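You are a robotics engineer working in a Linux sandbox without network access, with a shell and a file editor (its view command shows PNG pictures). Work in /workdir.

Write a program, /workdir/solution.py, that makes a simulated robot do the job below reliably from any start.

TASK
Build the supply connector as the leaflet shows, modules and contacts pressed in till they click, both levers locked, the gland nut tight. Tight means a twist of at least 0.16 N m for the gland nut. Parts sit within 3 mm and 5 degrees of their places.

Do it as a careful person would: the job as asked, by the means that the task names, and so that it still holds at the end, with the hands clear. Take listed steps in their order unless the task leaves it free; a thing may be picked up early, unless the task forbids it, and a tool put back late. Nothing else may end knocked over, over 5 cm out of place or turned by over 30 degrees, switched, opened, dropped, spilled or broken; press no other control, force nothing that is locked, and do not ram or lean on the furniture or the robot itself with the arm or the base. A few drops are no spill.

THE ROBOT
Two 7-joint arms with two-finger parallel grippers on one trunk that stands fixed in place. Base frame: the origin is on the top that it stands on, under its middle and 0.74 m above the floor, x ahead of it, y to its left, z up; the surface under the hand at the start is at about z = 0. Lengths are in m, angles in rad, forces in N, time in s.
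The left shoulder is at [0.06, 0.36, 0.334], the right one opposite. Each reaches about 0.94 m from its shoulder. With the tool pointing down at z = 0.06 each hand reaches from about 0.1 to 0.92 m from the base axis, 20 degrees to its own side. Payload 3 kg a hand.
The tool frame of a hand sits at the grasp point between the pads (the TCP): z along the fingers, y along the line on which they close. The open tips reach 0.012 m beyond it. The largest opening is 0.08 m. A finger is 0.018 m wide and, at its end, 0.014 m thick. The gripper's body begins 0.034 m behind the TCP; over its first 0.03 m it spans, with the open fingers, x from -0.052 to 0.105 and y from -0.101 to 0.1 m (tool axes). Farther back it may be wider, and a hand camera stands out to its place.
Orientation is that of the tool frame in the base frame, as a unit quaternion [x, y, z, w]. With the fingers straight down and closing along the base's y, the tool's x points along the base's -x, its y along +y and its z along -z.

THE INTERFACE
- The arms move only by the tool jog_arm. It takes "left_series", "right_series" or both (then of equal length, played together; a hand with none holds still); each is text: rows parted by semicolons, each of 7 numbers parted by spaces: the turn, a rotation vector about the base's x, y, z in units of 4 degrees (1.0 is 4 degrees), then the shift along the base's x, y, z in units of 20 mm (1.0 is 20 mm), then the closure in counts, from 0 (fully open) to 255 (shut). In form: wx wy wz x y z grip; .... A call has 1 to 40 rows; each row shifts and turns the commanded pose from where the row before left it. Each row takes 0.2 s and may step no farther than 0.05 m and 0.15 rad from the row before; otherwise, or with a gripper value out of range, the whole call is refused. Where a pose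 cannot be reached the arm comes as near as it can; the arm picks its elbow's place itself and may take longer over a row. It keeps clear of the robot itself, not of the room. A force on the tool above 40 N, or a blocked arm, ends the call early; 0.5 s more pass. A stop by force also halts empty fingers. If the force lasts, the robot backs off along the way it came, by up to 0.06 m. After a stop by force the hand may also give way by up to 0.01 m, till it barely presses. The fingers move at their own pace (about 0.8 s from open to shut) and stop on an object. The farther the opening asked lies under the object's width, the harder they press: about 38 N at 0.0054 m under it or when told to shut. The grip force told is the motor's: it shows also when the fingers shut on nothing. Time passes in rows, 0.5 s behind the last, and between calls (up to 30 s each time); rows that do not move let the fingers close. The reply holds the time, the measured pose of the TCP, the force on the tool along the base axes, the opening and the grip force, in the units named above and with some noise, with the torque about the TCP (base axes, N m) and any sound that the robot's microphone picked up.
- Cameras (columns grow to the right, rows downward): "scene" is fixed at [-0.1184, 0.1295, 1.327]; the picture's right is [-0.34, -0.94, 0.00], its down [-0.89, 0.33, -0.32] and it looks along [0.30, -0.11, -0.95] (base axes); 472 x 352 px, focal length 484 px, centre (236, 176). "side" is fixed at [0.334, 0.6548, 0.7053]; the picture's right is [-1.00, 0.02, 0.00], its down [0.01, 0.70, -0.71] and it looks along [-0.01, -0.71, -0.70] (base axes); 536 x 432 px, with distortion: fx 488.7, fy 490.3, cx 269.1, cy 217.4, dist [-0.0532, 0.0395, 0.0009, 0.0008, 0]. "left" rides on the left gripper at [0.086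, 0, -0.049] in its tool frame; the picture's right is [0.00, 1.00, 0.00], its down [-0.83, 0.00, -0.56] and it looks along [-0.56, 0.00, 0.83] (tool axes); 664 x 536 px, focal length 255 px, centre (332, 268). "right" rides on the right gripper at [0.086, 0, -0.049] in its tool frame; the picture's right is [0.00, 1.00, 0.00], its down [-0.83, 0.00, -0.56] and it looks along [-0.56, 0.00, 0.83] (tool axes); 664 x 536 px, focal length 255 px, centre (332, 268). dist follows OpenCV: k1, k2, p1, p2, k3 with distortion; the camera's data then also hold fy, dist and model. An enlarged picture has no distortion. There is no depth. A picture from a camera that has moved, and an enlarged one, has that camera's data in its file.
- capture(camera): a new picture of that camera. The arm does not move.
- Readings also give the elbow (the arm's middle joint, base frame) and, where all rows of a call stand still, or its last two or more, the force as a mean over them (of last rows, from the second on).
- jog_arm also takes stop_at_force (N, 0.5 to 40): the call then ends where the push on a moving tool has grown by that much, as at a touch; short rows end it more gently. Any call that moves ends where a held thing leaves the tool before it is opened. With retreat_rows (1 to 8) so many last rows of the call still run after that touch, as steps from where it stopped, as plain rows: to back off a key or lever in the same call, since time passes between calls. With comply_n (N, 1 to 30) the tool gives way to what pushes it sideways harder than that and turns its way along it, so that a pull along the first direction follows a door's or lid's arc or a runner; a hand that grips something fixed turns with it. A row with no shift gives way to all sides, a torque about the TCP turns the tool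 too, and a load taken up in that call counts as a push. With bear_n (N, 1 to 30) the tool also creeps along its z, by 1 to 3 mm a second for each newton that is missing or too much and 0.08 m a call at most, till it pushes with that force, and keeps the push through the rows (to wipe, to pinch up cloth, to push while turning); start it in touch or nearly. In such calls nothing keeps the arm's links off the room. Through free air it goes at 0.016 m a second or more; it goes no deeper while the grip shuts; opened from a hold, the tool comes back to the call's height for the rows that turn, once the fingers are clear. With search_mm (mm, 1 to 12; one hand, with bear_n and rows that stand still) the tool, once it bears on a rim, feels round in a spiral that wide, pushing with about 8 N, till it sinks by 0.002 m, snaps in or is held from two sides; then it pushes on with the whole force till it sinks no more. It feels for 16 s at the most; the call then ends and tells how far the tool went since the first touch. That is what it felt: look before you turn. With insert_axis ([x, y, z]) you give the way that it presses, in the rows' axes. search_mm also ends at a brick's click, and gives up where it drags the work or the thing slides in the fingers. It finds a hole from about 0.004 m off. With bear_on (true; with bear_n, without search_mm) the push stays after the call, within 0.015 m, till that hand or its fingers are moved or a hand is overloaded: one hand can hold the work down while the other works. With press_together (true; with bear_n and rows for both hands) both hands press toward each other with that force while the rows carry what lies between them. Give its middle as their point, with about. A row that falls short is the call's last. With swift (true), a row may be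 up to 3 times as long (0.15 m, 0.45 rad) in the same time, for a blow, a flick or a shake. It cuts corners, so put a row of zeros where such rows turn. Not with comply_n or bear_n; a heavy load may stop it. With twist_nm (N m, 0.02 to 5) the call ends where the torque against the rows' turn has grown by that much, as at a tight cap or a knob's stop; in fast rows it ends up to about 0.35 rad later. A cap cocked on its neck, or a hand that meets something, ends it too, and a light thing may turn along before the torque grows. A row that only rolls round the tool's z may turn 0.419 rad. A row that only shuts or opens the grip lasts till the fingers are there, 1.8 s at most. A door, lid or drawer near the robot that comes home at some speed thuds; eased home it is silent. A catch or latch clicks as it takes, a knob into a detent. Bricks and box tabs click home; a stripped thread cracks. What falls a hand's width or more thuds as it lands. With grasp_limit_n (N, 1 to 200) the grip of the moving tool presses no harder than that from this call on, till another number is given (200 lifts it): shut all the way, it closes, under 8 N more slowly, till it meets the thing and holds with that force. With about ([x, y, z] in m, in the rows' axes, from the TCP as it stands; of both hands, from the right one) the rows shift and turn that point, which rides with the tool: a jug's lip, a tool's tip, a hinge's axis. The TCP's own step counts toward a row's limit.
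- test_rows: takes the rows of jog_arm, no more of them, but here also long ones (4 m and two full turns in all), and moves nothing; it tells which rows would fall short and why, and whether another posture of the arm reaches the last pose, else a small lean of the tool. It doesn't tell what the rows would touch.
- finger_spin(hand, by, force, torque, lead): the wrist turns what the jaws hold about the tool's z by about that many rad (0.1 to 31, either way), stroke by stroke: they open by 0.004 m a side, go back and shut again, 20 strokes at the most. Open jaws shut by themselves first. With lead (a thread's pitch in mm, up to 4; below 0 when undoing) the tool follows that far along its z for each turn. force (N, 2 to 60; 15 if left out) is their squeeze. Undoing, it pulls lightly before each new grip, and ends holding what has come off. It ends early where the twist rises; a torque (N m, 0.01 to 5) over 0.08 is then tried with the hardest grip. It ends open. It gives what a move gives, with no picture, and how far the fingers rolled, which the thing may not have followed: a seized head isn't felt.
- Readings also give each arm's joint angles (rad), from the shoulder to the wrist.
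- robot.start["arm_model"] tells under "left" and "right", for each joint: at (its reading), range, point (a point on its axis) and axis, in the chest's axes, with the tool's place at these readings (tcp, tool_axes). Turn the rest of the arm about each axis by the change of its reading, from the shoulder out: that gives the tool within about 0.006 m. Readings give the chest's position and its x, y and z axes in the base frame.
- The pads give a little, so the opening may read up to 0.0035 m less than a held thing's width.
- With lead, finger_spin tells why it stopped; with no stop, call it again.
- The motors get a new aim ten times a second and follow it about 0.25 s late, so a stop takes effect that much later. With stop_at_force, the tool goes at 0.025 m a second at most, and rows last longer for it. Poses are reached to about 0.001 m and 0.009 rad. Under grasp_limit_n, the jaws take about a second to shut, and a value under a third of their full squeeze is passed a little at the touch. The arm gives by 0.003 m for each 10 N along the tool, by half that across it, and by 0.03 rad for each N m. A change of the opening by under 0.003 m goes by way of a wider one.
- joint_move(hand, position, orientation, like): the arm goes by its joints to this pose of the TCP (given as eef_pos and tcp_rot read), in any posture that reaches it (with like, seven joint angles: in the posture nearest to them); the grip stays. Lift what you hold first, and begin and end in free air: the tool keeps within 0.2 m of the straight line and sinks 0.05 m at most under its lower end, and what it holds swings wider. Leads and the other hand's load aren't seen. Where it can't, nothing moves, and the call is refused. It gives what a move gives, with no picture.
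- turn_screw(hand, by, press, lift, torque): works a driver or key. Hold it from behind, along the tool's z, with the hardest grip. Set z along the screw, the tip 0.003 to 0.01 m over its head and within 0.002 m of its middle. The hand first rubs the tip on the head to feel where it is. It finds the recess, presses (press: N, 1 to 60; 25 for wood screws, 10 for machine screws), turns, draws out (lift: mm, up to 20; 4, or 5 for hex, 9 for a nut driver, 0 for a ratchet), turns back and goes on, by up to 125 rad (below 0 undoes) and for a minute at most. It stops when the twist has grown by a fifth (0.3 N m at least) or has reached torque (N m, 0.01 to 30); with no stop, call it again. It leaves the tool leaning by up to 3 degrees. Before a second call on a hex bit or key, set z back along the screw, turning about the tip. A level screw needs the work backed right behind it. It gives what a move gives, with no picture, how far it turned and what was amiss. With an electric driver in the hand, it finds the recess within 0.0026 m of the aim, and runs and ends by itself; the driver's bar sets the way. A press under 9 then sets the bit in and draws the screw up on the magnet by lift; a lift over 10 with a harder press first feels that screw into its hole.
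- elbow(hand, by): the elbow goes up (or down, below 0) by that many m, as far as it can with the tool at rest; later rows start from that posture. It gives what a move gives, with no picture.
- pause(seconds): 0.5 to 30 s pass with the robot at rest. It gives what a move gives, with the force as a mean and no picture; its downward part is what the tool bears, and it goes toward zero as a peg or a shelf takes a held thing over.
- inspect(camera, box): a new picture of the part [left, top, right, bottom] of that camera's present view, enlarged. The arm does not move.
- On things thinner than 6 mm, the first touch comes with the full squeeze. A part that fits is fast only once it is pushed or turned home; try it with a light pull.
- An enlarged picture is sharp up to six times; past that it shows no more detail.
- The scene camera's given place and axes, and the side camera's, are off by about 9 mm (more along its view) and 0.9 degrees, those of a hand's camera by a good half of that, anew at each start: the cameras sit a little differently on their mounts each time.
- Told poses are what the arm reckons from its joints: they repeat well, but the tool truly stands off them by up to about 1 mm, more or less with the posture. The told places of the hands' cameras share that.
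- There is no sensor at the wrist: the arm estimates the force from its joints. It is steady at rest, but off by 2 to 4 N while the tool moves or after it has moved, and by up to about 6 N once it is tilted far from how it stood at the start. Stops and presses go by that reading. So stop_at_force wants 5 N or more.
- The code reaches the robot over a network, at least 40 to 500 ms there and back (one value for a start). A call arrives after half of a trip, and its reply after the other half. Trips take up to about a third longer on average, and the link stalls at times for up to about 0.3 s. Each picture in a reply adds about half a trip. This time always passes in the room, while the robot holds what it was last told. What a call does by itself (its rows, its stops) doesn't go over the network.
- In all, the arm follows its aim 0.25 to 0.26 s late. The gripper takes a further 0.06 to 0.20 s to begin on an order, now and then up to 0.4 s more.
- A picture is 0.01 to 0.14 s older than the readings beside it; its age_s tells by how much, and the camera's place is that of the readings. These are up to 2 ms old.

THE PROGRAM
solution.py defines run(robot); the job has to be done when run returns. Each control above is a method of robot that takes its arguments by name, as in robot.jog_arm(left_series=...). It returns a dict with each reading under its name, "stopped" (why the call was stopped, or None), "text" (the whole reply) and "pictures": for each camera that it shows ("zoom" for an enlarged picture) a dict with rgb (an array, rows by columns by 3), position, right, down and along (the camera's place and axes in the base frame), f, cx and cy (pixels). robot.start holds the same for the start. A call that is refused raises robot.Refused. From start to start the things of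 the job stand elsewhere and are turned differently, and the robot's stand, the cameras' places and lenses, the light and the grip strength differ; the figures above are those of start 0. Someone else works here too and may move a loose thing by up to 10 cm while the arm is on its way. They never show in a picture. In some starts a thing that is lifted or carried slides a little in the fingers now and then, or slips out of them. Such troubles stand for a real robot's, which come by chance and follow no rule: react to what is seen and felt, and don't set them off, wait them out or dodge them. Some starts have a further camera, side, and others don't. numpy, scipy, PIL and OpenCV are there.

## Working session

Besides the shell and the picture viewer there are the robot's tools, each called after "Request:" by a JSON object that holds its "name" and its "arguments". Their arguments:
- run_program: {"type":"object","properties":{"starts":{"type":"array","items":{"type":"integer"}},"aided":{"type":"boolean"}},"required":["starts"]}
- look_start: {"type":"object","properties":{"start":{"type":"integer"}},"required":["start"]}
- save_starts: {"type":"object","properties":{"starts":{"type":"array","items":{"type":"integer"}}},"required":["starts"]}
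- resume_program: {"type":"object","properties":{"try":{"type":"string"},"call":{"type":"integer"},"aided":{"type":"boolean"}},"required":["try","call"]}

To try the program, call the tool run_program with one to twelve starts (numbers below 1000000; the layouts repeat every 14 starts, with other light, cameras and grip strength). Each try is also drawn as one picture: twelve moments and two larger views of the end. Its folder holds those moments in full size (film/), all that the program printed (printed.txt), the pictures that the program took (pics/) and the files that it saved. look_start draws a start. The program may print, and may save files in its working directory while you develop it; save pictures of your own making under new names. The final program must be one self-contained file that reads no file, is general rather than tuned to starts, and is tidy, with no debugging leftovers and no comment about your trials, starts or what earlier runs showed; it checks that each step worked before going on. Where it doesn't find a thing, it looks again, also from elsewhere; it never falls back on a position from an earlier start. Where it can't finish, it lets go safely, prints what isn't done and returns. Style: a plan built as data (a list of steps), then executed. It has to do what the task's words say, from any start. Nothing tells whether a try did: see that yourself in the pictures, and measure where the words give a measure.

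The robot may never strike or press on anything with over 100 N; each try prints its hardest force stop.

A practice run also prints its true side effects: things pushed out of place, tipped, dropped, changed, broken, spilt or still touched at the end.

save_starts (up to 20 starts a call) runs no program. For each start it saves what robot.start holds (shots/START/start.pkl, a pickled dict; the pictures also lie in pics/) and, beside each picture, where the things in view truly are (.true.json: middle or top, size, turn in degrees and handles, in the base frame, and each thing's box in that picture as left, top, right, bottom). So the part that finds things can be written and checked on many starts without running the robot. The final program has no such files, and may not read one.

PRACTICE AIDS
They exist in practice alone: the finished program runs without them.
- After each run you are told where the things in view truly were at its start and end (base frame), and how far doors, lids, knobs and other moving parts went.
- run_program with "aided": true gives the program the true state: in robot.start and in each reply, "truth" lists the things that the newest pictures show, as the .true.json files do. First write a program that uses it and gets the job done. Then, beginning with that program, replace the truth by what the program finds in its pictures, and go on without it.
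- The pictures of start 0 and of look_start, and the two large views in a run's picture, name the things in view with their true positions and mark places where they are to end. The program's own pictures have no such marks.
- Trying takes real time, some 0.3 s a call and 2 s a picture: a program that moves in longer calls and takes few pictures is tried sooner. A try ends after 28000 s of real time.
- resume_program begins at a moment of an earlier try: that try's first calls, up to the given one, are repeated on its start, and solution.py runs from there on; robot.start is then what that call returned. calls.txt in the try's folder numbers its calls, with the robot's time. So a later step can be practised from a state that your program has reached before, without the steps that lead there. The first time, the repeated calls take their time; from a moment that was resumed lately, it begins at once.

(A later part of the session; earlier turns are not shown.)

```bash
cd /workdir; cat src/i_skills.py
```

```text
# ---------------------------------------------------------------- handling

@dataclass
class Fitting:
    """How a kind of part goes in. Heights count from its seat, in mm."""
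    clear: float        # where it is free of everything
    mouth: float        # where it first meets its guide
    guided: float       # where it may be let go at the latest
    force: float        # how hard it is pressed home, in N
    pads: tuple         # for each press with the fingertips, the places (mm) where they may bear
    clicks: bool = False
    straddle: float = 0.0   # how far the fingers are open for that
    probes: tuple = (0,)    # where it is tried, along the camera's line of sight, before the hand feels round


FITTINGS = {
    "frame": Fitting(40, 9, 3, 8, ([(0, 41, 16.4)], [(0, -41, 16.4)])),
    "module": Fitting(52, 15, 7, 22, ([(0, 0, 36), (0, 3, 36), (0, -3, 36)],), True),
    "contact": Fitting(45, 16, 7, 25, ([(0, 0, 34), (3, 0, 34), (-3, 0, 34)],), True,
                       probes=(0, 2.2, -2.2, 4.4, -4.4, 0)),
    "gasket": Fitting(80, 13, 7, 8, tuple([(0, side * y, 6) for y in (45, 35, 25)] for side in (1, -1)), straddle=0.049),
    "hood": Fitting(75, 7, 0, 10, ([(0, 45, 66)], [(0, -45, 66)])),
    "plug": Fitting(40, 14, 5, 8, ([(0, 0, 24)],)),
    "nut": Fitting(45, 8, 2, 5, ([(0, 0, 26)],)),
}
DOWN = [0.0, 0.0, -1.0]
SOFT_GRIP, FULL_GRIP = 2, 200      # N


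def box_round(thing, margin, pose=None):
    """Corners of a box that holds a thing with a margin."""
    points = (pose or thing.pose)(thing.shape.skin)
    return (points[:, None] + margin * np.r_[np.eye(3), -np.eye(3)]).reshape(-1, 3)


def convincing(cell, thing, fit):
    """Whether enough of a thing's edges show; a contact mirrors its surroundings and shows fewer."""
    return fit.share > (0.3 if thing.kind == "contact" else 0.4) - 0.03 * min(cell.tries, 4) and fit.amount > 8


def fit_in_hand(view, thing, tool, held, others):
    """Where a view shows a held part, which may have slid and swung about the line on which the fingers close."""
    believed = tool * held

    def fitted(shift, angle, pitch):
        start = believed.turned(tool.R[:, 1] * angle * DEG, tool(Z * PAD_MIDDLE)).shifted(shift * MM)
        ways = freedom(tool.R.T * np.array([[5], [1], [5]]) * MM, [tool.R[:, 1] * pitch * DEG])
        fit = fit_shape([view], thing.shape, start, ways, others, guesses=2)
        ways = freedom(np.eye(3) * 0.7 * MM, tool.R.T * np.array([[0.7], [min(pitch, 0.7)], [0.7]]) * DEG)
        fit = fit_shape([view], thing.shape, fit.pose, ways, others, guesses=0)
        return counted_once(view, thing.shape, fit.pose, others)

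    # The pitch of a contact or of a part seen face on hardly shows: it counts as unchanged unless that fits clearly worse.
    pitch, lengthwise = (0.2, believed.R[:, 2]) if thing.kind == "contact" else (7, tool.R[:, 0])
    fit = fitted(0 * Z, 0, pitch)
    if thing.kind != "gasket" and fit.pose.gap(believed)[1] > 4 * DEG:
        steady = fitted(0 * Z, 0, 0.2)
        fit = steady if steady.share > fit.share - 0.13 else fit
    slides = [(lengthwise * along, 0, pitch) for along in (-8, 8)]
    slides += [(-Z * drop, swing, 7) for drop in (0, 9) for swing in (-26, -13, 0, 13, 26)]
    slid = max((fitted(*slide) for slide in slides), key=Fit.evidence)
    shift, angle = fit.pose.gap(believed)
    factor, lead = (1.5, 5) if shift < 4 * MM and angle < 4 * DEG else (1.15, 2)
    return slid if slid.evidence() > factor * fit.evidence() + lead else fit


def look_in_hand(cell, hand):
    """Measures how the held part sits in the fingers."""
    thing, held = cell.loads[hand]
    if thing.gives:
        thing.squash = min((cell.opening(hand) + 1.2 * MM) / thing.width, 1)
    view = cell.look(hand, box_round(thing, 12 * MM, cell.tool(hand) * held))
    fit = fit_in_hand(view, thing, cell.tool(hand), held, cell.solids())
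    now = cell.tool(hand).inv() * fit.pose
    if thing.gives and not shows_both_ends(held):
        now = now * Pose(-Y * (held.inv() * now).p[1])
    DEBUG("held", thing.name, "moved", ((now(thing.shape.middle) - held(thing.shape.middle)) * 1e3).round(1), (turn_of(now.R @ held.R.T) / DEG).round(1), "%.2f %d" % (fit.share, fit.amount))
    if not convincing(cell, thing, fit):
        raise Trouble(f"the {thing.name} does not sit in the fingers as it should")
    cell.loads[hand] = thing, now


def require_firm_grip(cell, hand):
    """A part that has slid in the fingers is to be taken afresh, if it is one that stands well on the bench."""
    thing, held = cell.loads[hand]
    shift, angle = held.inv().gap(thing.taken)
    if thing.kind not in ("contact", "gasket") and (shift > (6 + cell.tries) * MM or angle > (10 + cell.tries) * DEG):
        raise Trouble(f"the {thing.name} has slid in the fingers")


def look_at_host(cell, hand, host):
    """Where a fitted thing stands as a camera sees it from where it is."""
    view = cell.look(hand, box_round(host, 3 * MM))
    return host_in(cell, hand, view, host)


def host_in(cell, hand, view, host):
    """Where a fitted thing stands in a view, going also by the parts that have clicked into it."""
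    guests = [thing for thing in cell.things.values() if thing.latched_in == host.name]
    poses = [host.pose.inv() * guest.pose for guest in guests]
    shape = Shape(sum((guest.shape.solids.placed(pose) for guest, pose in zip(guests, poses)), host.shape.solids),
                  np.concatenate([host.shape.edges, *(pose(guest.shape.edges) for guest, pose in zip(guests, poses))]),
                  host.shape.barrels)
    others = cell.solids([host, *guests])
    if cell.loads[hand]:
        others += cell.loads[hand][0].shape.solids.placed(cell.tool(hand) * cell.loads[hand][1])
    ways = freedom([X * 3 * MM, Y * 3.5 * MM, Z * 0.7 * MM], [Z * DEG])
    fit = fit_shape([view], shape, host.pose, ways, others, guesses=3)
    DEBUG("host", host.name, show(fit.pose), "moved", ((fit.pose.p - host.pose.p) * 1e3).round(1), "%.2f %d" % (fit.share, fit.amount))
    return fit.pose if fit.share > 0.3 and fit.amount > 25 else host.pose


def rise(cell, hand, height=HOVER):
    """Straight up from where the hand is, as far as the arm reaches."""
    cell.jog(hand, [cell.aims[hand].shifted(Z * height)], 0.07, rest=1)


def lift_out(cell, hand, height):
    """Lifts the part just gripped and looks how it sits; close to an arm's column it moves away from that first."""
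    thing, start = cell.loads[hand][0], cell.aims[hand]
    offsets = np.concatenate([thing.pose(thing.shape.skin) - column.p for column, *_ in COLUMNS.items]) * [1, 1, 0]
    nearest = min(offsets, key=np.linalg.norm)
    away = unit(nearest) * max(0.1 - np.linalg.norm(nearest), 0)
    detour = [start.shifted(away + Z * 12 * MM)] * bool(away.any())
    cell.jog(hand, [*detour, start.shifted(away + Z * height)], 0.07, rest=1)
    try:
        look_in_hand(cell, hand)
    except Trouble:
        if thing.gives:
            cell.jog(hand, [*detour, start.shifted(Z * MM)], 0.025, stop_at_force=8)
            let_go(cell, hand)
            cell.lose(thing, "swung in the fingers and was put back")
        raise


def let_go(cell, hand):
    thing, held = cell.loads[hand]
    thing.pose, thing.squash, cell.loads[hand] = cell.tool(hand) * held, 1.0, None
    cell.aims[hand] = cell.tool(hand)
    cell.set_fingers(hand, max(cell.opening(hand), thing.width) + LETTING_GO, grasp_limit_n=FULL_GRIP)
    rise(cell, hand)


def take(cell, thing, pick, lift=HOVER):
    """Looks at a part from above it, grips it and lifts it."""
    hand, thing.pose, thing.taken, thing.width = pick.hand, pick.pose, pick.grasp.tool, pick.grasp.width
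    cell.take_turn(hand)
    cell.set_fingers(hand, pick.opening, grasp_limit_n=FULL_GRIP)
    cell.go(hand, pick.postures)
    view = cell.look(hand, box_round(thing, 14 * MM))
    ways = freedom(np.diag([6, 6, 1.5]) * MM, [Z * min(10 * DEG, 6 * MM / thing.shape.radius)])
    fit = fit_shape([view], thing.shape, thing.pose, ways, cell.solids([thing]), guesses=3)
    DEBUG("loose", thing.name, show(fit.pose), "moved", ((fit.pose.p - thing.pose.p) * 1e3).round(1), "%.2f %d" % (fit.share, fit.amount))
    if convincing(cell, thing, fit):
        thing.pose = fit.pose if thing.shape.symmetry or fit.pose.R[2, 2] < 0.99 else Pose(fit.pose.p, thing.pose.R)
    elif not thing.jammed:
        cell.lose(thing, "is not where it was")
    if np.linalg.norm(thing.middle - pick.pose(thing.shape.middle)) > 5 * MM:
        raise Trouble(f"the {thing.name} has shifted")
    grip = pick.nudge.tool(thing.pose * pick.grasp.tool)
    cell.settle(hand, backed(grip, 0.7 * HOVER), within=0.6 * MM)
    if cell.jog(hand, [grip], 0.025, rest=2, stop_at_force=8) and cell.tool(hand).gap(grip)[0] > 2.5 * MM:
        rise(cell, hand)
        cell.lose(thing, "was in the way of the fingers")
    width = cell.grip(hand, SOFT_GRIP if thing.gives else FULL_GRIP)
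    DEBUG("gripped", round(width * 1e3, 1), (cell.tool(hand).p - grip.p) * 1e3)
    if not (0.3 * thing.width if thing.gives else max(thing.width - 4.5 * MM, 1.2 * MM)) < width < thing.width + 2.5 * MM:
        cell.set_fingers(hand, pick.opening, grasp_limit_n=FULL_GRIP)
        rise(cell, hand)
        cell.lose(thing, "was not between the fingers")
    cell.loads[hand], thing.jammed = (thing, cell.tool(hand).inv() * grip * pick.grasp.tool.inv()), False
    cell.grasps_used.append(pick.grasp.cost)
    lift_out(cell, hand, lift)


def deliver(cell, hand, goals):
    """Brings the held part above the handiest of some goals; tells which."""
    number, q = plan_delivery(cell, hand, goals)
    if number is None:
        raise Trouble(f"the {cell.loads[hand][0].name} cannot be brought there as it is held")
    if goals.approach:
        cell.go(hand, q)
    return number


def stepping_stones(cell, hand):
    """Goals on open bench for the held part; if some are found from which it can go to its seat, the best of them."""
    thing = cell.loads[hand][0]
    goals, found = free_spots(cell, thing), []
    left = replace(goals, surcharges=goals.surcharges.copy())
    for _ in range(12 * bool(thing.seat)):
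        number, _ = plan_delivery(cell, hand, left)
        if number is None or len(found) == 4:
            break
        goal = goals.poses[number]
        thing.pose = goal.shifted(-Z * thing.shape.solids.placed(goal).lowest())
        onward = plan_pick(cell, thing, seat_goals(thing, thing.seat))
        if onward:
            found.append((onward.cost + 0.5 * goals.surcharges[number], number))
        shifts, angles = np.transpose([pose.gap(goal) for pose in goals.poses])
        left.surcharges += (shifts < 0.06) * np.where(angles < 0.6, 1000, 0.5)
    return Goals([goals.poses[min(found)[1]]], np.zeros(1), goals.approach) if found else goals


def put_down(cell, hand):
    """Sets the held part down on open bench."""
    thing = cell.loads[hand][0]
    goals = stepping_stones(cell, hand)
    goal = goals.poses[deliver(cell, hand, goals)]
    try:
        look_in_hand(cell, hand)
    except Trouble:
        print(f"Putting the {thing.name} down by feel.")
    home = goal * cell.loads[hand][1].inv()
    cell.jog(hand, [home.shifted(Z * 0.02)], 0.06)
    cell.jog(hand, [home.shifted(-Z * MM)], 0.012, stop_at_force=6)
    let_go(cell, hand)
    thing.pose = goal.shifted(-Z * thing.shape.solids.placed(goal).lowest())


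def regrip(cell, thing):
    """Moves a part that cannot go straight to its seat onto open bench, turning it upright as far as may be."""
    goals = free_spots(cell, thing)
    for nudge in NUDGES:
        pick = plan_pick(cell, thing, goals, nudge, np.inf)
        if pick:
            take(cell, thing, pick)
            put_down(cell, pick.hand)
            return look_closely(cell, thing)
    cell.lose(thing, "cannot be gripped where it seems to lie")


# ----------------------------------------------------------------- fitting

def encircles(thing, seat):
    """Whether a part is the gasket and lies round the modules, where it must not be swung about."""
    offset = seat.inv() * thing.pose
    return thing.kind == "gasket" and np.hypot(*offset.p[:2]) < 0.02 and offset.p[2] < 0.05 and abs(offset.R[1, 1]) > 0.95


def seat_goals(thing, seat):
    fitting, there = FITTINGS[thing.kind], encircles(thing, seat)
    lifts = np.unique(np.linspace(0, fitting.guided, 4)) * MM
    poses = [twin.shifted(Z * lift) for twin in ([seat] if there else twins(thing, seat)) for lift in lifts]
    return Goals(poses, np.resize(lifts, len(poses)) / (4 * MM), 0.0 if there else fitting.clear * MM)


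def line_up(cell, hand, host, seat, height):
    """Brings the held part to a height above its seat, by sight; returns the tool's pose for the seat itself."""
    for round_ in range(4):
        look_in_hand(cell, hand)
        require_firm_grip(cell, hand)
        home = look_at_host(cell, hand, host) * seat * cell.loads[hand][1].inv()
        miss = np.linalg.norm((home.p - cell.tool(hand).p)[:2])
        cell.settle(hand, home.shifted(Z * (height + 8 * MM * (round_ == 0))), 0.06)
        if round_ and miss < 1.5 * MM:
            break
    return home


def insert(cell, hand, host, seat, lift):
    """Lowers the held part into its guide, down to a lift above its seat, and presses it home if that is none.

    Returns by how much the hand felt it too high; a soft part tells nothing.
    """
    thing = cell.loads[hand][0]
    fitting = FITTINGS[thing.kind]
    for _ in range(2):
        if thing.kind == "gasket":
            line_up(cell, hand, host, seat, 0.04)
        home = line_up(cell, hand, host, seat, (fitting.mouth + 4) * MM)

        def height():
            return cell.tool(hand).p[2] - home.p[2]

        depth = lift + 1.5 * MM if thing.kind == "gasket" else lift or -2 * MM
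        inside = max(lift + 2.5 * MM, 0.5 * fitting.mouth * MM)
        for number, aside in enumerate(fitting.probes):
            aim = home.shifted(np.cross(home.R[:, 1], Z) * aside * MM)
            if number:
                rise(cell, hand, (fitting.mouth + 4) * MM - height())
                cell.settle(hand, aim.shifted(Z * (fitting.mouth + 4) * MM))
            cell.jog(hand, [aim.shifted(Z * depth)], 0.01, rest=2, stop_at_force=10 if fitting.force > 5 else 6)
            DEBUG("in", ((cell.tool(hand).p - home.p) * 1e3).round(1), cell.force(hand), "lift", lift * 1e3)
            if height() < inside:
                break
        else:
            cell.jog(hand, [], rest=4, bear_n=min(fitting.force, 12), search_mm=4, insert_axis=DOWN)
            DEBUG("search", ((cell.tool(hand).p - home.p) * 1e3).round(1), cell.force(hand), cell.now["text"][-300:])
        if height() < inside:
            break
        rise(cell, hand, (fitting.mouth + 14) * MM - height())
    else:
        raise Trouble(f"the {thing.name} does not go in")
    if not lift and thing.kind not in ("gasket", "nut"):
        push_home(cell, hand, home, fitting)
        if thing.kind == "module" and not cell.clicks and height() > 5 * MM:
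            raise Trouble(f"the {thing.name} sticks in the mouth of its pocket")
    return np.inf if thing.kind == "gasket" else height()


def push_home(cell, hand, home, fitting):
    """Pushes straight down with the force for a fitting, and once more harder if that has to click and doesn't."""
    for force in (fitting.force, fitting.force + 7):
        cell.jog(hand, [cell.aims[hand].shifted(Z * (home.p[2] - cell.aims[hand].p[2] - force * 0.5 * MM))], 0.009,
                 rest=2, stop_at_force=force)
        DEBUG("push", force, ((cell.tool(hand).p - home.p) * 1e3).round(1), cell.force(hand), cell.clicks)
        if cell.clicks or not fitting.clicks:
            return


def excess_height(cell, hand, thing, host, seat):
    """Looks by how much a part stands above its seat."""
    view = cell.look(hand, box_round(thing, 16 * MM))
    home, others, fits = host_in(cell, hand, view, host) * seat, cell.solids([thing]), []
    for height in np.arange(0, FITTINGS[thing.kind].mouth + 1, 5) * MM:
        ways = freedom([X * 0.8 * MM, Y * 0.8 * MM, Z * 4 * MM], [Z * DEG])
        fits.append(fit_shape([view], thing.shape, home.shifted(Z * height), ways, others))
    fit = max(fits, key=lambda fit: fit.share - 8 * abs(fit.pose.p[2] - home.p[2]))
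    DEBUG("seated", thing.name, show(fit.pose), ((fit.pose.p - home.p) * 1e3).round(1), "%.2f %d" % (fit.share, fit.amount), "clicks", cell.clicks)
    if fit.share < 0.25:
        cell.lose(thing, "is not in its seat")
    return fit.pose.p[2] - home.p[2]


def reach(cell, tools, costs, opening, without, approach=HOVER):
    """Brings the handier hand above the best of some tool poses; returns the hand and the pose's number."""
    options = []
    for hand in HANDS:
        space = cell.space(hand, without, other_at_rest=True)
        slack = space.tool_slack(np.array([tool.p for tool in tools]), np.array([tool.R for tool in tools]), opening)
        costs_here = np.where(slack > 0, costs + MM / (np.abs(slack) + MM), np.inf)
        options.append((*handiest(cell, space, tools, costs_here, approach), hand))
    _, number, q, hand = min(options, key=lambda option: option[0])
    if number is None:
        raise Trouble("no hand can get there")
    cell.take_turn(hand)
    cell.set_fingers(hand, opening, grasp_limit_n=FULL_GRIP)
    cell.go(hand, q)
    return hand, number


def press(cell, thing, host, seat):
    """Presses a part home with the fingertips; returns the hand and by how much each press found it too high."""
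    fitting, heights = FITTINGS[thing.kind], []
    for spots in fitting.pads:
        yaws = np.array([90, 270] if fitting.straddle else [90, 270, 0, 180]) * DEG
        tips = [seat * Pose(np.array(spot) * MM + Z * FINGER_TIP, pointing_down(yaw)) for spot in spots for yaw in yaws]
        costs = np.repeat(np.arange(len(spots)), len(yaws))
        hand, number = reach(cell, [host.pose * tip.shifted(Z * MM) for tip in tips], costs, fitting.straddle, [thing])
        home = look_at_host(cell, hand, host) * tips[number]
        cell.settle(hand, home.shifted(Z * (fitting.mouth + 5) * MM))
        push_home(cell, hand, home, fitting)
        heights.append(cell.tool(hand).p[2] - home.p[2])
        DEBUG("pressed", np.round(heights[-1] * 1e3, 1), cell.force(hand), cell.clicks)
        rise(cell, hand)
    return hand, np.array(heights)


def in_guide(thing, seat):
    """Whether a part stands in the mouth of its seat."""
    for twin in twins(thing, thing.pose):
        offset = seat.inv() * twin
        if (np.hypot(*offset.p[:2]) < 3 * MM and offset.p[2] < (FITTINGS[thing.kind].mouth - 2) * MM
                and seat.gap(twin)[1] < 12 * DEG):
            return True
    return False


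def off_by(thing, seat):
    """How far the point of a part that is furthest from its place in a seat is from there."""
    places = seat(thing.shape.skin)
    return min(np.linalg.norm(twin(thing.shape.skin) - places, axis=1).max() for twin in twins(thing, thing.pose))


def put_in(cell, thing, host, seat):
    """Takes a loose part to its seat and lets it go there; returns the hand and by how much it felt too high."""
    thing.seat = host.pose * seat
    goals = seat_goals(thing, thing.seat)
    for _ in range(3):
        pick = plan_pick(cell, thing, goals)
        if pick or not goals.approach:
            break
        regrip(cell, thing)
    if not pick:
        raise Trouble(f"no grip takes the {thing.name} to its seat")
    take(cell, thing, pick, HOVER if goals.approach else 0.02)
    require_firm_grip(cell, pick.hand)
    goal = host.pose.inv() * goals.poses[deliver(cell, pick.hand, goals)]
    cell.clicks, lift = 0, round(goal.p[2] - seat.p[2], 4)
    felt = insert(cell, pick.hand, host, goal.shifted(-Z * lift), lift)
    let_go(cell, pick.hand)
    return pick.hand, felt


def is_home(cell, hand, thing, host, seat, felt):
    """Whether a part that felt too high by so much is home: by its click, or else by sight."""
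    if FITTINGS[thing.kind].clicks:
        return felt < 3 * MM if cell.clicks else -2 * MM < felt < 1.2 * MM and cell.tries > 1
    leeway = 0.25 * MM * cell.tries
    return felt < 2 * MM + leeway and excess_height(cell, hand, thing, host, seat) < 3 * MM + 2 * leeway


def fit_part(cell, name, host_name, seat):
    """Puts a part into its seat on a host, presses it home and checks that it is."""
    if name not in cell.things:
        search(cell, cell.last_seen)
    if name not in cell.things:
        raise Trouble(f"the {name} is nowhere to be seen")
    thing, host = cell.things[name], cell.things[host_name]
    fitting, hand, felt = FITTINGS[thing.kind], None, np.inf
    if thing.jammed or not in_guide(thing, host.pose * seat):
        hand, felt = put_in(cell, thing, host, seat)
    thing.pose = host.pose * seat
    if not is_home(cell, hand, thing, host, seat, felt):
        hand, heights = press(cell, thing, host, seat)
        if heights.min() < -3.2 * MM and not (fitting.clicks and cell.clicks):
            cell.lose(thing, "is not in its seat")
        if heights.max() > 5 * MM:
            thing.pose = thing.pose.shifted(Z * heights.mean())
            look_closely(cell, thing)
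            thing.jammed = off_by(thing, host.pose * seat) > 4 * MM
        if heights.max() > 5 * MM or not is_home(cell, hand, thing, host, seat, heights.max()):
            raise Trouble(f"the {name} does not go home")
    thing.fitted, thing.latched_in = True, host_name * fitting.clicks


# ------------------------------------------------------- levers and the nut

def lever_path(base, name, R, angles):
    """Tool poses that keep the pads on a lever's roller at some angles; a hand that isn't level stays further back."""
    depth = PAD_MIDDLE + 0.025 * abs(R[2, 1])
    return [Pose((base * lever_pose(name, angle)).p - R[:, 2] * depth, R) for angle in angles]


def reach_lever(cell, lever, start):
    """Brings an open hand before a lever that is raised by an angle; returns the hand and its axes.

    Close to the foot of an arm the hand has to tip sideways.
    """
    outward, options = cell.housing.R @ rot(Z, LEVERS[lever.name]) @ Y, []
    for hand, lean, side, tip in product(HANDS, np.radians([25, 15, 35, 45, 55]), (1, -1), np.radians([0, 6, -6])):
        along, closing = -Z * np.cos(lean) - outward * np.sin(lean), side * np.cross(outward, Z)
        R = np.c_[np.cross(closing, along), closing, along] @ rot(X, tip)
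        path = lever_path(cell.housing, lever.name, R, np.linspace(LEVER_TRAVEL, start, 5))
        path = [backed(path[0], 0.04), *path, backed(path[-1])]
        space = cell.space(hand, [lever], other_at_rest=True)
        slack = space.tool_slack(np.array([tool.p for tool in path]), R, WIDEST, 5 * MM * bool(tip)).min()
        q, cost = cell.ranked(hand, *space.postures_along(path), REST_POSTURE) if slack > 0 else ((), ())
        if len(q):
            cost = 0.5 * cost[0] + 3 * abs(lean - 25 * DEG) + 30 * abs(tip) + 3 * MM / (slack + MM)
            options.append((cost, len(options), hand, R, q))
    if not options:
        raise Trouble(f"no hand can get at the {lever.name}")
    _, _, hand, R, q = sorted(options)[cell.tries // 2 % len(options)]
    DEBUG("lever", hand, R[:, 2], R[:, 1], [round(option[0], 1) for option in sorted(options)])
    cell.take_turn(hand)
    cell.set_fingers(hand, WIDEST, grasp_limit_n=FULL_GRIP)
    cell.go(hand, q)
    return hand, R


def grips_lever(cell, hand):
    return abs(cell.set_fingers(hand, 0) - LEVER_WIDTH) < 5 * MM


def lock_lever(cell, name):
    """Takes a lever by the ends of its roller, swings it up to its stop and feels that it stays there."""
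    lever, start = cell.things[name], (0, 1, 0, 0.5)[cell.tries % 4] * LEVER_TRAVEL
    hand, R = reach_lever(cell, lever, start)
    base = look_at_host(cell, hand, cell.things["housing"])
    angles = np.arange(start, LEVER_TRAVEL + 9 * DEG, 4 * DEG)
    path, locked = lever_path(base, name, R, angles), False
    cell.settle(hand, backed(path[0], 0.035))
    cell.jog(hand, [path[0]], 0.025, rest=2, stop_at_force=8)
    if cell.tool(hand).gap(path[0])[0] < 4 * MM and grips_lever(cell, hand):
        unloaded = cell.force(hand)
        stopped = (cell.jog(hand, path[:-4], 0.025, stop_at_force=30)
                   or cell.jog(hand, path[-4:], 0.008, rest=2, stop_at_force=20))
        angle = angles[np.argmin([cell.tool(hand).gap(tool)[0] for tool in path])]
        at_stop = stopped or np.linalg.norm(cell.force(hand) - unloaded) > 10
        DEBUG("swung", ((cell.tool(hand).p - path[-3].p) * 1e3).round(1), cell.force(hand), cell.opening(hand), angle / DEG, at_stop)
        lever.pose, cell.aims[hand] = cell.housing * lever_pose(name, min(angle, LEVER_TRAVEL)), cell.tool(hand)
        cell.set_fingers(hand, WIDEST)
        locked = at_stop and angle > LEVER_TRAVEL - 6 * DEG and grips_lever(cell, hand)
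    cell.set_fingers(hand, WIDEST)
    cell.jog(hand, [backed(cell.tool(hand), 0.04)], 0.06, rest=2)
    if not locked:
        raise Trouble(f"the {name} is not locked")


def nut_in(cell, hand, nut, hood):
    """Looks how the nut sits on the hood's thread."""
    view = cell.look(hand, box_round(nut, 0.03))
    base = host_in(cell, hand, view, hood)
    start = base * hood.pose.inv() * nut.pose
    ways = freedom([X * MM, Y * MM, Z * 5 * MM], [Z * 12 * DEG])
    fit = max((fit_shape([view], nut.shape, start * Pose(R=rot(Z, yaw * DEG)), ways, cell.solids([nut]), guesses=2)
               for yaw in (0, 20, -20)), key=lambda fit: fit.share)
    DEBUG("nut", show(base.inv() * fit.pose), "%.2f" % fit.share)
    if fit.share < 0.3:
        cell.lose(nut, "is not on the thread")
    return fit.pose, (base.inv() * fit.pose).p[2]


def tighten_nut(cell, seat, home, twist):
    """Screws the nut down from its seat on the thread to its home height, until it takes a twist."""
    if "nut" not in cell.things or not cell.things["nut"].fitted:
        fit_part(cell, "nut", "hood", seat)
    nut, hood = cell.things["nut"], cell.things["hood"]
    grip = Pose(Z * (11.5 * MM + PAD_MIDDLE), pointing_down(90 * DEG))
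    tools = [twin * grip for twin in twins(nut, nut.pose)]
    hand, number = reach(cell, tools, np.zeros(len(tools)), 0.052, [nut])
    pose, _ = nut_in(cell, hand, nut, hood)
    tool = min((twin * grip for twin in twins(nut, pose)), key=lambda tool: tool.gap(tools[number])[1])
    cell.settle(hand, tool.shifted(Z * 0.03))
    if cell.jog(hand, [tool], 0.025, rest=2, stop_at_force=8) and cell.tool(hand).gap(tool)[0] > 3 * MM:
        raise Trouble("the fingers do not get round the nut")
    tight = 0
    for _ in range(5):
        reply = cell.ask("finger_spin", hand=hand, by=3.0 if tight else 20.0, force=15, torque=twist, lead=1.5)
        DEBUG("spun", ((cell.tool(hand).p - tool.p) * 1e3).round(1), cell.joints(hand)[6], reply["text"][-400:])
        tight = tight + 1 if "rose to the torque" in reply["text"] else 0
        if tight == 2:
            break
    cell.aims[hand], cell.openings[hand] = cell.tool(hand), max(cell.opening(hand), 0.05)
    rise(cell, hand)
    _, height = nut_in(cell, hand, nut, hood)
    nut.pose = hood.pose * Pose(Z * np.clip(height, home, seat.p[2]))
    if tight < 2 or height > home + 2.2 * MM:
        raise Trouble("the nut is not tight")
```

```bash
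cd /workdir; cat src/z_plan.py src/f_cell.py; cat w/dev.py w/tail.py w/drop.py
```

```text
# ---------------------------------------------------------------- the plan

@dataclass
class Step:
    title: str
    action: object
    arguments: tuple = ()
    tries: int = 7


def raise_hands(cell):
    for hand in HANDS:
        rise(cell, hand, max(0.36 - cell.tool(hand).p[2], 0))


def survey(cell):
    search(cell)
    if missing(cell):
        print("Not seen so far:", ", ".join(missing(cell)))


NUT_SEAT = Pose(Z * 72.4 * MM)
PLAN = [
    Step("raising the hands", raise_hands),
    Step("finding the housing", find_housing, tries=2),
    *[Step(f"calibrating the {hand} camera", calibrate, (hand,), 5) for hand in HANDS],
    Step("finding the parts", survey, tries=2),
    Step("the frame in the housing", fit_part, ("frame", "housing", Pose(Z * 40 * MM))),
    *[Step(f"the {name} in the frame", fit_part, (name, "frame", Pose([0, (2.5 - k) * POCKET_PITCH, 3 * MM])))
      for k, name in enumerate(MODULES)],
    *[Step(f"the {name} in the black module", fit_part, (name, "black module", Pose([side * HOLE_OFFSET, 0, 20 * MM])))
      for name, side in zip(SORTS["contact"].names, (1, -1))],
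    Step("the gasket on the housing", fit_part, ("gasket", "housing", Pose(Z * 36 * MM))),
    Step("the hood on the housing", fit_part, ("hood", "housing", Pose(Z * 42 * MM))),
    *[Step(f"locking the {name}", lock_lever, (name,), 6) for name in LEVERS],
    Step("the plug in the hood", fit_part, ("plug", "hood", Pose(Z * 66 * MM))),
    Step("the nut on the hood", fit_part, ("nut", "hood", NUT_SEAT)),
    Step("tightening the nut", tighten_nut, (NUT_SEAT, 68 * MM, 0.3), 4),
]


def recover(cell):
    """After a failed try: lifts the hands clear and puts down what they hold."""
    for hand in HANDS:
        if cell.loads[hand] and cell.loads[hand][0].gives and cell.opening(hand) > 0.054:
            set_down_blindly(cell, hand)    # round the modules the gasket springs back, and slips if it is drawn off
        for _ in range(3):
            try:
                if cell.tool(hand).p[2] < 0.19:
                    rise(cell, hand, min(0.19 - cell.tool(hand).p[2], 0.05))
                if cell.loads[hand]:
                    put_down(cell, hand)
                break
            except (Trouble, cell.robot.Refused) as trouble:
                print(f"While clearing the {hand} hand: {trouble}")
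        if cell.loads[hand]:
            set_down_blindly(cell, hand)


def set_down_blindly(cell, hand):
    """Lowers the held part until it touches whatever is under it, and lets it go."""
    thing = cell.loads[hand][0]
    try:
        cell.jog(hand, [cell.tool(hand).shifted(-Z * cell.tool(hand).p[2])], 0.025, stop_at_force=6)
        let_go(cell, hand)
        cell.lose(thing, "was set down out of place")
    except Lost as lost:
        print(lost)


def carry_out(cell, step):
    cell.grasps_used = []
    for cell.tries in range(step.tries):
        cell.failed_grasps = list(cell.grasps_used)
        DEBUG("=====", step.title, cell.tries, checkpoint(cell, step))
        try:
            step.action(cell, *step.arguments)
            return True
        except (Trouble, cell.robot.Refused, ValueError, LookupError) as trouble:
            DEBUG("" if isinstance(trouble, (Trouble, cell.robot.Refused)) else "BUG " + traceback.format_exc())
            print(f"Trouble with {step.title}: {trouble}")
            recover(cell)
    return False


def withdraw(cell):
    for hand in HANDS:
        try:
            cell.rest(hand)
        except Trouble as trouble:
            print(f"The {hand} arm stays where it is: {trouble}")


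def execute(cell, plan):
    for number, step in enumerate(plan):
        if not carry_out(cell, step):
            print("Not done:", "; ".join(left.title for left in plan[number:]))
            break
    else:
        print("The connector is built.")
    withdraw(cell)


def run(robot):
    execute(Cell(robot), PLAN)


# ---------------------------------------------------- the robot in its cell

WIDEST = 0.08
REST_POSTURE = np.array([0.0, -0.45, 0.0, 1.6, 0.0, 1.0, 0.0])
PAD_MIDDLE = 3.5 * MM
FINGER_TIP = 12.5 * MM
CLEAR_SIGHT = rot(Y, -16 * DEG) @ Z     # from the camera through the part of its picture that the fingers leave free


@dataclass
class Thing:
    name: str
    kind: str
    pose: Pose
    fitted: bool = False
    latched_in: str = ""    # the name of the thing that it has clicked into
    jammed: bool = False    # it stands askew in its seat and has to come out again
    seat: Pose = None       # where it is to go
    taken: Pose = None      # the tool in its axes, as it was last taken
    width: float = 0.0      # between the fingers, as it was last taken
    squash: float = 1.0     # the share of its width that the fingers leave a soft thing

    @property
    def shape(self):
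        shape = SHAPES.get(self.name, SHAPES[self.kind])
        return shape.narrowed(self.squash) if self.squash < 1 else shape

    @property
    def gives(self):
        """Whether it squashes in the grip that it was last taken in."""
        return self.kind == "gasket" and self.width > 0.02

    @property
    def middle(self):
        return self.pose(self.shape.middle)

    def solids(self):
        return self.shape.solids.placed(self.pose)


def finger_solids(opening):
    half = opening / 2 / MM
    solids = block(21, 101, (-130, -34))
    for side in (-1, 1):
        solids += block(9.5, sorted((side * (half + 0.3), side * (half + 15.5))), (-8, 13))
        solids += block(11, sorted((side * (half + 4), side * (half + 26))), (-34, -6))
    return solids


class Cell:
    """The robot, what it has last been told, and what is known of the things around it."""

    def __init__(self, robot):
        self.robot, self.now, self.tools, self.clicks = robot, {}, {}, 0
        self.note(robot.start)
        self.things = {}
        self.last_seen = None       # where the part that was lost last has been
        self.searching, self.searches_in_vain = True, 0
        self.tries = 0      # how often the present step has failed
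        self.grasps_used, self.failed_grasps = [], []   # in this step, by their costs: mirror images count as one
        self.mounts = {hand: Pose() for hand in HANDS}
        self.aims = {hand: self.tool(hand) for hand in HANDS}
        self.openings = {hand: WIDEST for hand in HANDS}
        self.loads = {hand: None for hand in HANDS}     # a thing and its pose in the tool's axes

    # readings

    def note(self, reply):
        self.now = {**self.now, "stopped": None, "text": "", **reply}
        self.clicks += sum("heard" in line and ("snap" in line or "click" in line) for line in self.now["text"].splitlines())
        for hand in HANDS:
            if f"{hand}_eef_pos" in reply:
                self.tools[hand] = Pose(reply[f"{hand}_eef_pos"], Rotation.from_quat(reply[f"{hand}_tcp_rot"]).as_matrix())
        return self.now

    def ask(self, control, **arguments):
        return self.note(getattr(self.robot, control)(**arguments))

    def tool(self, hand):
        return self.tools[hand]

    def joints(self, hand):
        return np.array(self.now[f"{hand}_joint angles"])

    def opening(self, hand):
        return self.now[f"{hand}_opening"]

    def force(self, hand):
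        return np.array(self.now[f"{hand}_contact_force"])

    # what is where

    @property
    def housing(self):
        return self.things["housing"].pose

    def set_housing(self, pose):
        self.things["housing"] = Thing("housing", "housing", pose, True)
        self.things.update({name: Thing(name, "lever", pose * lever_pose(name, 0), True) for name in LEVERS})

    def solids(self, without=()):
        """The things on the bench, but for some and those in the hands."""
        skipped = [*without, *(load[0] for load in self.loads.values() if load)]
        return Solids(item for thing in self.things.values() if not any(thing is other for other in skipped)
                      for item in thing.solids().items)

    def lose(self, thing, why):
        """Gives up what was known of a part's place."""
        for hand, load in self.loads.items():
            if load and load[0] is thing:
                thing.pose, self.loads[hand] = self.tool(hand) * load[1], None
        self.last_seen = thing.middle
        del self.things[thing.name]
        raise Lost(f"the {thing.name} {why}")

    def mind_load(self, hand, stopped):
        if self.loads[hand] and stopped:
            self.ask("pause", seconds=0.8)
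        if self.loads[hand] and self.opening(hand) < min(4 * MM, self.loads[hand][0].width / 4):
            self.lose(self.loads[hand][0], "slipped out of the fingers")

    def room(self):
        """The bench top, the limits of the work place, and room for whatever has not been seen yet."""
        limits = block((520, 1500), 2000, (0, 2000)) + block(2000, (-1500, -585), (0, 2000))
        solids = block(2000, 2000, (-500, 0)) + limits.placed(self.housing if "housing" in self.things else Pose(X * 0.26))
        if "leaflet" not in self.things:
            solids += block((450, 1000), 1000, (0, 270))
        if self.searching:
            solids += block((-100, 1000), 1000, (0, 90))
        return solids

    def space(self, hand, without=(), other_at_rest=False):
        other = HANDS[1 - HANDS.index(hand)]
        other_arm = arm_spheres(link_frames(other, REST_POSTURE if other_at_rest else self.joints(other)))
        load = None
        if self.loads[hand] and self.loads[hand][0].name not in [thing.name for thing in without]:
            thing, held = self.loads[hand]
            load = np.c_[held(thing.shape.skin), np.zeros(len(thing.shape.skin))]
        return Space(hand, self.room() + self.solids(without), other_arm, max(self.opening(hand), 0), load)

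    # moves

    def jog(self, hand, poses, speed=0.12, opening=None, rest=0, **options):
        """Straight moves through some poses; returns why the robot stopped short, if it did."""
        if opening is not None:
            self.openings[hand] = opening
        grip = round(255 * (1 - np.clip(self.openings[hand] / WIDEST, 0, 1)))
        path = [self.aims[hand], *stages([self.aims[hand], *poses], 0.2 * speed, min(0.14, 2 * speed))]
        path += path[-1:] * rest
        rows = [" ".join(f"{number:.5f}" for number in (*turn_of(b.R @ a.R.T) / (4 * DEG), *(b.p - a.p) / 0.02))
                + f" {grip}" for a, b in zip(path, path[1:])]
        for first in range(0, len(rows), 40):
            reply = self.ask("jog_arm", **{f"{hand}_series": ";".join(rows[first:first + 40])}, **options)
            self.aims[hand] = path[min(first + 40, len(rows))]
            stopped = reply["stopped"] or ("out of reach" in reply["text"] and "out of reach")
            if stopped or "bear_n" in options:
                self.aims[hand] = self.tool(hand)
            self.mind_load(hand, stopped)
            if stopped:
                return stopped
        return None

    def settle(self, hand, pose, speed=0.08, within=0.5 * MM):
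        """Goes to a pose in free air and takes out what friction in the joints leaves of the way."""
        aim = pose
        for _ in range(3):
            stopped = self.jog(hand, [aim], speed, rest=3)
            if stopped:
                raise Trouble(f"the {hand} hand was stopped: {stopped}")
            miss = pose.p - self.tool(hand).p
            if np.linalg.norm(miss[:2]) < within:
                return
            aim = aim.shifted(0.5 * miss)

    def set_fingers(self, hand, opening, **options):
        self.jog(hand, [], opening=opening, rest=1, **options)
        return self.opening(hand)

    def grip(self, hand, force):
        """Shuts the fingers with a force and waits until they have come to rest; returns their opening."""
        self.set_fingers(hand, 0, grasp_limit_n=force)
        for _ in range(8 if force < 8 else 0):
            before = self.opening(hand)
            self.ask("pause", seconds=1.0)
            if abs(before - self.opening(hand)) < 0.3 * MM:
                break
        return self.opening(hand)

    def go(self, hand, goals):
        """Takes an arm by its joints to one of some postures (the best first), low and clear of everything."""
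        space = self.space(hand)
        for headroom, tries in ((0.06, 30), (0.15, 60), (0.35, 250)):
            path = find_path(space, self.joints(hand), goals[:4], headroom, tries)
            if path:
                break
        else:
            raise Trouble(f"no free way for the {hand} arm")
        for a, b in zip([self.joints(hand), *path], path):
            for q in gentle_legs(hand, a, b):
                self.swing(hand, q)

    def swing(self, hand, q, splits=3):
        """One joint move; where the robot finds no way for it, two shorter ones."""
        pose = Pose(*tool_frames(hand, q))
        try:
            self.ask("joint_move", hand=hand, position=pose.p.tolist(), like=q.tolist(),
                     orientation=Rotation.from_matrix(pose.R).as_quat().tolist())
        except self.robot.Refused as refusal:
            if not splits:
                raise Trouble(f"the {hand} arm cannot go there: {refusal}") from None
            self.swing(hand, (self.joints(hand) + q) / 2, splits - 1)
            self.swing(hand, q, splits - 1)
            return
        stopped = self.now["stopped"]
        self.aims[hand] = self.tool(hand) if stopped else pose
        self.mind_load(hand, stopped)
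        if stopped:
            raise Trouble(f"the {hand} arm was stopped: {stopped}")

    def rest(self, hand):
        if travel(self.joints(hand), REST_POSTURE) > 0.3:
            self.go(hand, REST_POSTURE[None])

    def take_turn(self, hand):
        """Gets the other arm out of the way."""
        self.rest(HANDS[1 - HANDS.index(hand)])

    def ranked(self, hand, q, slack, start=None):
        """Postures and their costs, the handiest first; a wrist that is bent backwards is close to its stops."""
        cost = travel(q, self.joints(hand) if start is None else start) + 2 * (1 - slack / ROOMY) ** 2 + 3 * (q[:, 5] < 0)
        return q[np.argsort(cost)], np.sort(cost)

    # pictures

    def blinds(self, hand):
        """The parts of the robot that may stand in a camera's way."""
        blinds = finger_solids(self.opening(hand)).placed(self.tool(hand)) + FEET + STAND
        for side in HANDS:
            centres = arm_spheres(link_frames(side, self.joints(side)))
            blinds += Solids((Pose(centre), np.full(3, radius), True)
                             for centre, radius, link in zip(centres, LINK_RADII, LINK_OF) if link < 5 or side != hand)
        return blinds

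    def lens(self, hand):
        """The whole view of a hand's camera as it stands, to reckon with; its picture is not a new one."""
        camera = self.tool(hand) * CAMERA
        place = dict(zip(("right", "down", "along"), camera.R.T), position=camera.p)
        return View({**self.robot.start["pictures"][hand], **place}, self.mounts[hand], self.blinds(hand))

    def look(self, hand, points=None):
        """A new picture from a hand's camera, enlarged so that some points fill it."""
        lens = self.lens(hand)
        if points is None:
            picture = self.ask("capture", camera=hand)["pictures"][hand]
        else:
            pixels = np.clip(lens.project(np.reshape(points, (-1, 3))), 0, lens.size)
            half = lens.size / 2 * np.clip((np.ptp(pixels, axis=0) / lens.size).max(), 1 / 6, 1)
            middle = np.clip((pixels.min(0) + pixels.max(0)) / 2, half, lens.size - half)
            box = [int(round(side)) for side in (*(middle - half), *(middle + half))]
            picture = self.ask("inspect", camera=hand, box=box)["pictures"]["zoom"]
        view = View(picture, self.mounts[hand], lens.blinds)
        self.tools[hand] = view.told * CAMERA.inv()
        return view

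    def go_and_see(self, hand, point, eyes, yaws=np.arange(-120, 121, 40) * DEG):
        """Puts a camera at the handiest of some places, looking past the fingers at a point."""
        self.take_turn(hand)
        space, best = self.space(hand), None
        screens = self.solids([thing for thing in self.things.values() if np.allclose(thing.middle, point)]) + FEET + STAND
        for eye in eyes:
            if screens.hide((point + unit(eye - point) * 0.035)[None], eye)[0]:
                continue
            for yaw in yaws:
                sight = pointing_down(yaw) @ CLEAR_SIGHT
                R = turn(unit(np.cross(sight, point - eye)) * angle_between(sight, point - eye)) @ pointing_down(yaw)
                tool = Pose(eye - R @ CAMERA.p, R)
                if space.tool_slack(tool.p, tool.R) > 0.012:
                    q, cost = self.ranked(hand, *space.postures_along([tool]))
                    if len(q) and (best is None or cost[0] < best[0]):
                        best = cost[0], q
        if best is None:
            raise Trouble(f"the {hand} camera cannot get there")
        self.go(hand, best[1])


def eyes_round(point, distance, bearings, slants):
    """Places at a distance from a point, at some bearings and slanting from the vertical (in degrees)."""
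    return [point + rot(Z, bearing * DEG) @ rot(Y, slant * DEG) @ Z * distance for bearing in bearings for slant in slants]


# ===== development hooks =====
import pickle, time, traceback, sys
np.set_printoptions(precision=4,suppress=True,linewidth=200)
def short(r): return ' | '.join(l for l in r['text'].split('\n') if not l.startswith(('left_','right_','chest','clock','left joints allow','right joints allow')))
def show(P): return '%s yaw %.2f tilt %.2f'%(np.round(P.p*1e3,2),np.arctan2(P.R[1,0],P.R[0,0])/DEG,np.arccos(np.clip(P.R[2,2],-1,1))/DEG)
DEBUG=print
DEV=dict(n=0,calls=0,log=open('calls.log','w'),tag='',truth={})
def gaps(cell,h,q):
    c=arm_spheres(link_frames(h,q)); T=tool_frames(h,q); o=HANDS[1-HANDS.index(h)]; oc=arm_spheres(link_frames(o,cell.joints(o)))
    f=lambda a:'%d@%d'%(a.min()*1e3,a.argmin()); out=''
    for nm,S in (('feet',FEET),('stand',STAND)):
        d=S.distance(c)-LINK_RADII
        out+=' %s links %s hand %s'%(nm,[f(d[:,LINK_OF==k].min(1)) for k in range(2,6)],f((S.distance(carried(HAND_SPHERES,*T))-HAND_SPHERES[:,3]).min(1)))
    g=lambda i,j:f(sphere_gap(c[:,LINK_OF==i],LINK_RADII[LINK_OF==i],c[:,LINK_OF==j],LINK_RADII[LINK_OF==j]))
    return out+' other '+f(sphere_gap(c[:,LINK_OF>0],LINK_RADII[LINK_OF>0],oc,LINK_RADII))+' self %s'%{(i,j):g(i,j) for i,j in ((0,5),(0,6),(1,4),(1,5),(1,6),(2,6),(4,6))}+' room '+f(joint_room(q))
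_ask=Cell.ask
def ask(self,control,**k):
    DEV['calls']+=1
    h=k.get('hand') or k.get('camera') or ('left' if 'left_series' in k else 'right')
    try: r=_ask(self,control,**k)
    except Exception as e:
        print('EXC',DEV['calls'],control,e,file=DEV['log'],flush=True); DEV['calls']-=1
        if control=='joint_move': print('EXC from',self.joints(h).tolist(),'to',np.round(k['like'],3).tolist(),gaps(self,h,np.linspace(self.joints(h),k['like'],30)),file=DEV['log'],flush=True)
        raise
    o={a:(len(b.split(';')) if a.endswith('series') else b) for a,b in k.items() if a not in('position','orientation','like','hand','camera')}
    if h in HANDS:
        print(DEV['calls'],'t=%.1f'%r['clock'],control,h,o,'p',np.round(self.tool(h).p*1e3,1),'F',r[h+'_contact_force'],'open %.1f'%(r[h+'_opening']*1e3),'g',r[h+'_grasp_force'],('q %s drift %.2f'%(r[h+'_joint angles'],np.abs(self.joints(h)-k['like']).max()) if control=='joint_move' else ''),'' if control in('inspect','capture') else short(r),file=DEV['log'],flush=True)
    if r.get('truth'): DEV['truth']=r['truth']
    return r
Cell.ask=ask
_look=Cell.look
def look(self,hand,box=None):
    v=_look(self,hand,box); DEV['n']+=1; v.id=DEV['n']
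    pic=self.now['pictures'][hand if box is None else 'zoom']
    pickle.dump(dict(png=cv2.imencode('.png',v.rgb)[1],pic={a:b for a,b in pic.items() if a!='rgb'},hand=hand,mount=(self.mounts[hand].p,self.mounts[hand].R),
        blinds=[(p.p,p.R,h,r) for p,h,r in v.blinds.items],tool=(self.tool(hand).p,self.tool(hand).R),opening=self.opening(hand),call=DEV['calls'],truth=self.now.get('truth'),
        things={n:(t.kind,t.pose.p,t.pose.R,t.fitted) for n,t in self.things.items()},
        load=self.loads[hand] and (self.loads[hand][0].name,self.loads[hand][1].p,self.loads[hand][1].R),caller=[f.name for f in traceback.extract_stack()[-5:-1]]),open('v%03d.pkl'%DEV['n'],'wb'))
    print('     view',DEV['n'],file=DEV['log'],flush=True)
    return v
Cell.look=look
def dump(cell,tag):
    d={k:v for k,v in cell.__dict__.items() if k not in('robot','now')}
    def enc(x):
        if isinstance(x,Pose): return ('Pose',x.p,x.R)
        if isinstance(x,Thing): return ('Thing',{k:enc(v) for k,v in x.__dict__.items()})
        if isinstance(x,dict): return {k:enc(v) for k,v in x.items()}
        if isinstance(x,tuple): return ('tuple',[enc(v) for v in x])
        return x
    pickle.dump((enc(d),DEV['calls'],DEV['n'],{k:v for k,v in cell.now.items() if k!='pictures'},cell.robot.start['pictures']),open(f's{tag}.pkl','wb')); _print('STATE',tag,'call',DEV['calls'])
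def restore(robot,path):
    d,DEV['calls'],DEV['n'],now,pics=pickle.load(open(path,'rb'))
    def dec(x):
        if isinstance(x,dict): return {k:dec(v) for k,v in x.items()}
        if isinstance(x,tuple):
            if x[0]=='Pose': return Pose(x[1],x[2])
            if x[0]=='Thing': return Thing(**dec(x[1]))
            return tuple(dec(v) for v in x[1])
        return x
    robot.start.update({**now,**robot.start,'pictures':pics})
    cell=Cell(robot); cell.__dict__.update(dec(d))
    for h,l in cell.loads.items():
        if l: cell.loads[h]=cell.things[l[0].name],l[1]
    return cell
def from_truth(cell,robot):
    LAY=pickle.load(open('/workdir/w/layouts.pkl','rb'))
    for k,L in LAY.items():
        c=[t['centre'] for t in robot.start['truth'] if t['name']=='connector leaflet'][0]
        a,p,R=L['leaflet']
        if np.linalg.norm((p+R@[.0965,0,0]-c)[:2])<.003: break
    print('layout',k)
    for n,(a,p,R) in L.items():
        n={'contact':'first contact','contact2':'second contact'}.get(n,n); cell.things[n]=Thing(n,a,Pose(p,R),a in('housing','leaflet'))
    cell.searching=False; cell.set_housing(cell.housing)
def checkpoint(cell,step):
    n=[s.title for s in PLAN].index(step.title)
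    dump(cell,'%d_%d'%(n,cell.tries)); import resource; return 'step %d cpu %d rss %d'%(n,time.process_time(),resource.getrusage(0).ru_maxrss/1024)
_print=print
def print(*a,**k):
    _print(*a,**k)
    if 'file' not in k and 'real' in DEV and str(a[0]).startswith(('Trouble','Not ','The ','While','Putting')): _print(*[str(x)[:150] for x in a],file=DEV['real'])
DEBUG=_print


_run=run
def run(robot):
    real=sys.stdout; sys.stdout=DEV['log']
    DEV['real']=real
    try: _run(robot); print('END',file=DEV['log'])
    except Exception as e:
        traceback.print_exc(file=DEV['log']); print('CRASH',repr(e)[:200],file=real)
    finally:
        DEV['log'].flush(); sys.stdout=real

DROP_KINDS=None
_go=Cell.go
def go(self,hand,goals):
    callers=[f.name for f in traceback.extract_stack()[-4:-1]]
    load=self.loads[hand]
    if load and callers[-2:]==['put_in','deliver'] and load[0].name not in DEV.setdefault('dropped',[]) and (not DROP_KINDS or load[0].kind in DROP_KINDS):
        DEV['dropped'].append(load[0].name)
        rng=np.random.default_rng(int(self.now['clock']*10)); space=self.space(hand)
        for headroom,tries in ((0.06,30),(0.15,60),(0.35,250)):
            path=find_path(space,self.joints(hand),goals[:4],headroom,tries)
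            if path: break
        Q=np.concatenate([np.linspace(a,b,int(travel(a,b)/0.05)+2) for a,b in zip([self.joints(hand),*path],path)])
        k=int(rng.uniform(0.05,0.97)*len(Q)); last=self.joints(hand); run_=0
        marks=np.cumsum([int(travel(a,b)/0.05)+2 for a,b in zip([self.joints(hand),*path],path)])
        for b in [*[p for p,m in zip(path,marks) if m<=k],Q[k]]:
            for q in gentle_legs(hand,last,b): self.swing(hand,q)
            last=b
        v=tool_frames(hand,Q[min(k+4,len(Q)-1)])[0]-tool_frames(hand,Q[k])[0]; v=unit(v+1e-9)*min(np.linalg.norm(v),0.02)/0.02/2
        g=round(255*(1-min(load[0].width+0.008,0.08)/0.08)); row='0 0 0 %.3f %.3f %.3f %d'
        print('DROP',load[0].name,'from',show(self.tool(hand)*load[1]),'at %.2f'%(k/len(Q)),file=DEV['log'])
        self.ask('jog_arm',**{hand+'_series':';'.join([row%(*v,255),row%(*v,g),row%(0,0,0,g),row%(0,0,0,g)])},grasp_limit_n=200)
        self.ask('pause',seconds=1.0); self.aims[hand]=self.tool(hand); DEV['want']=load[0].name
        self.set_fingers(hand,0)
        self.lose(load[0],'slipped out of the fingers')
    return _go(self,hand,goals)
Cell.go=go
_take_stock=take_stock
def take_stock(cell,views,low,high):
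    w=DEV.get('want')
    if w:
        key=w.split()[0] if 'module' in w else w.split()[-1]
        for t in DEV.get('alltruth',{}).values():
            if key in t['name'] and 'rest' not in t['name'] and 'rack' not in t['name']: print('TRUE',t['name'],t['centre'],t.get('size'),file=DEV['log'])
        print('VIEWS',views[0].id if views else None,views[-1].id if views else None,low,high,file=DEV['log'])
    _take_stock(cell,views,low,high)
    if w and w in cell.things: print('GOT',w,show(cell.things[w].pose),'middle',(cell.things[w].middle*1e3).round(1),file=DEV['log'])
_ask2=Cell.ask
def ask2(self,control,**k):
    r=_ask2(self,control,**k)
    if control=='pause': DEV['alltruth']={}
    if control in('inspect','capture'):
        for t in r.get('truth') or []: DEV.setdefault('alltruth',{})[t['name']+str(np.round(t['centre'],2))]=t
    return r
Cell.ask=ask2
```

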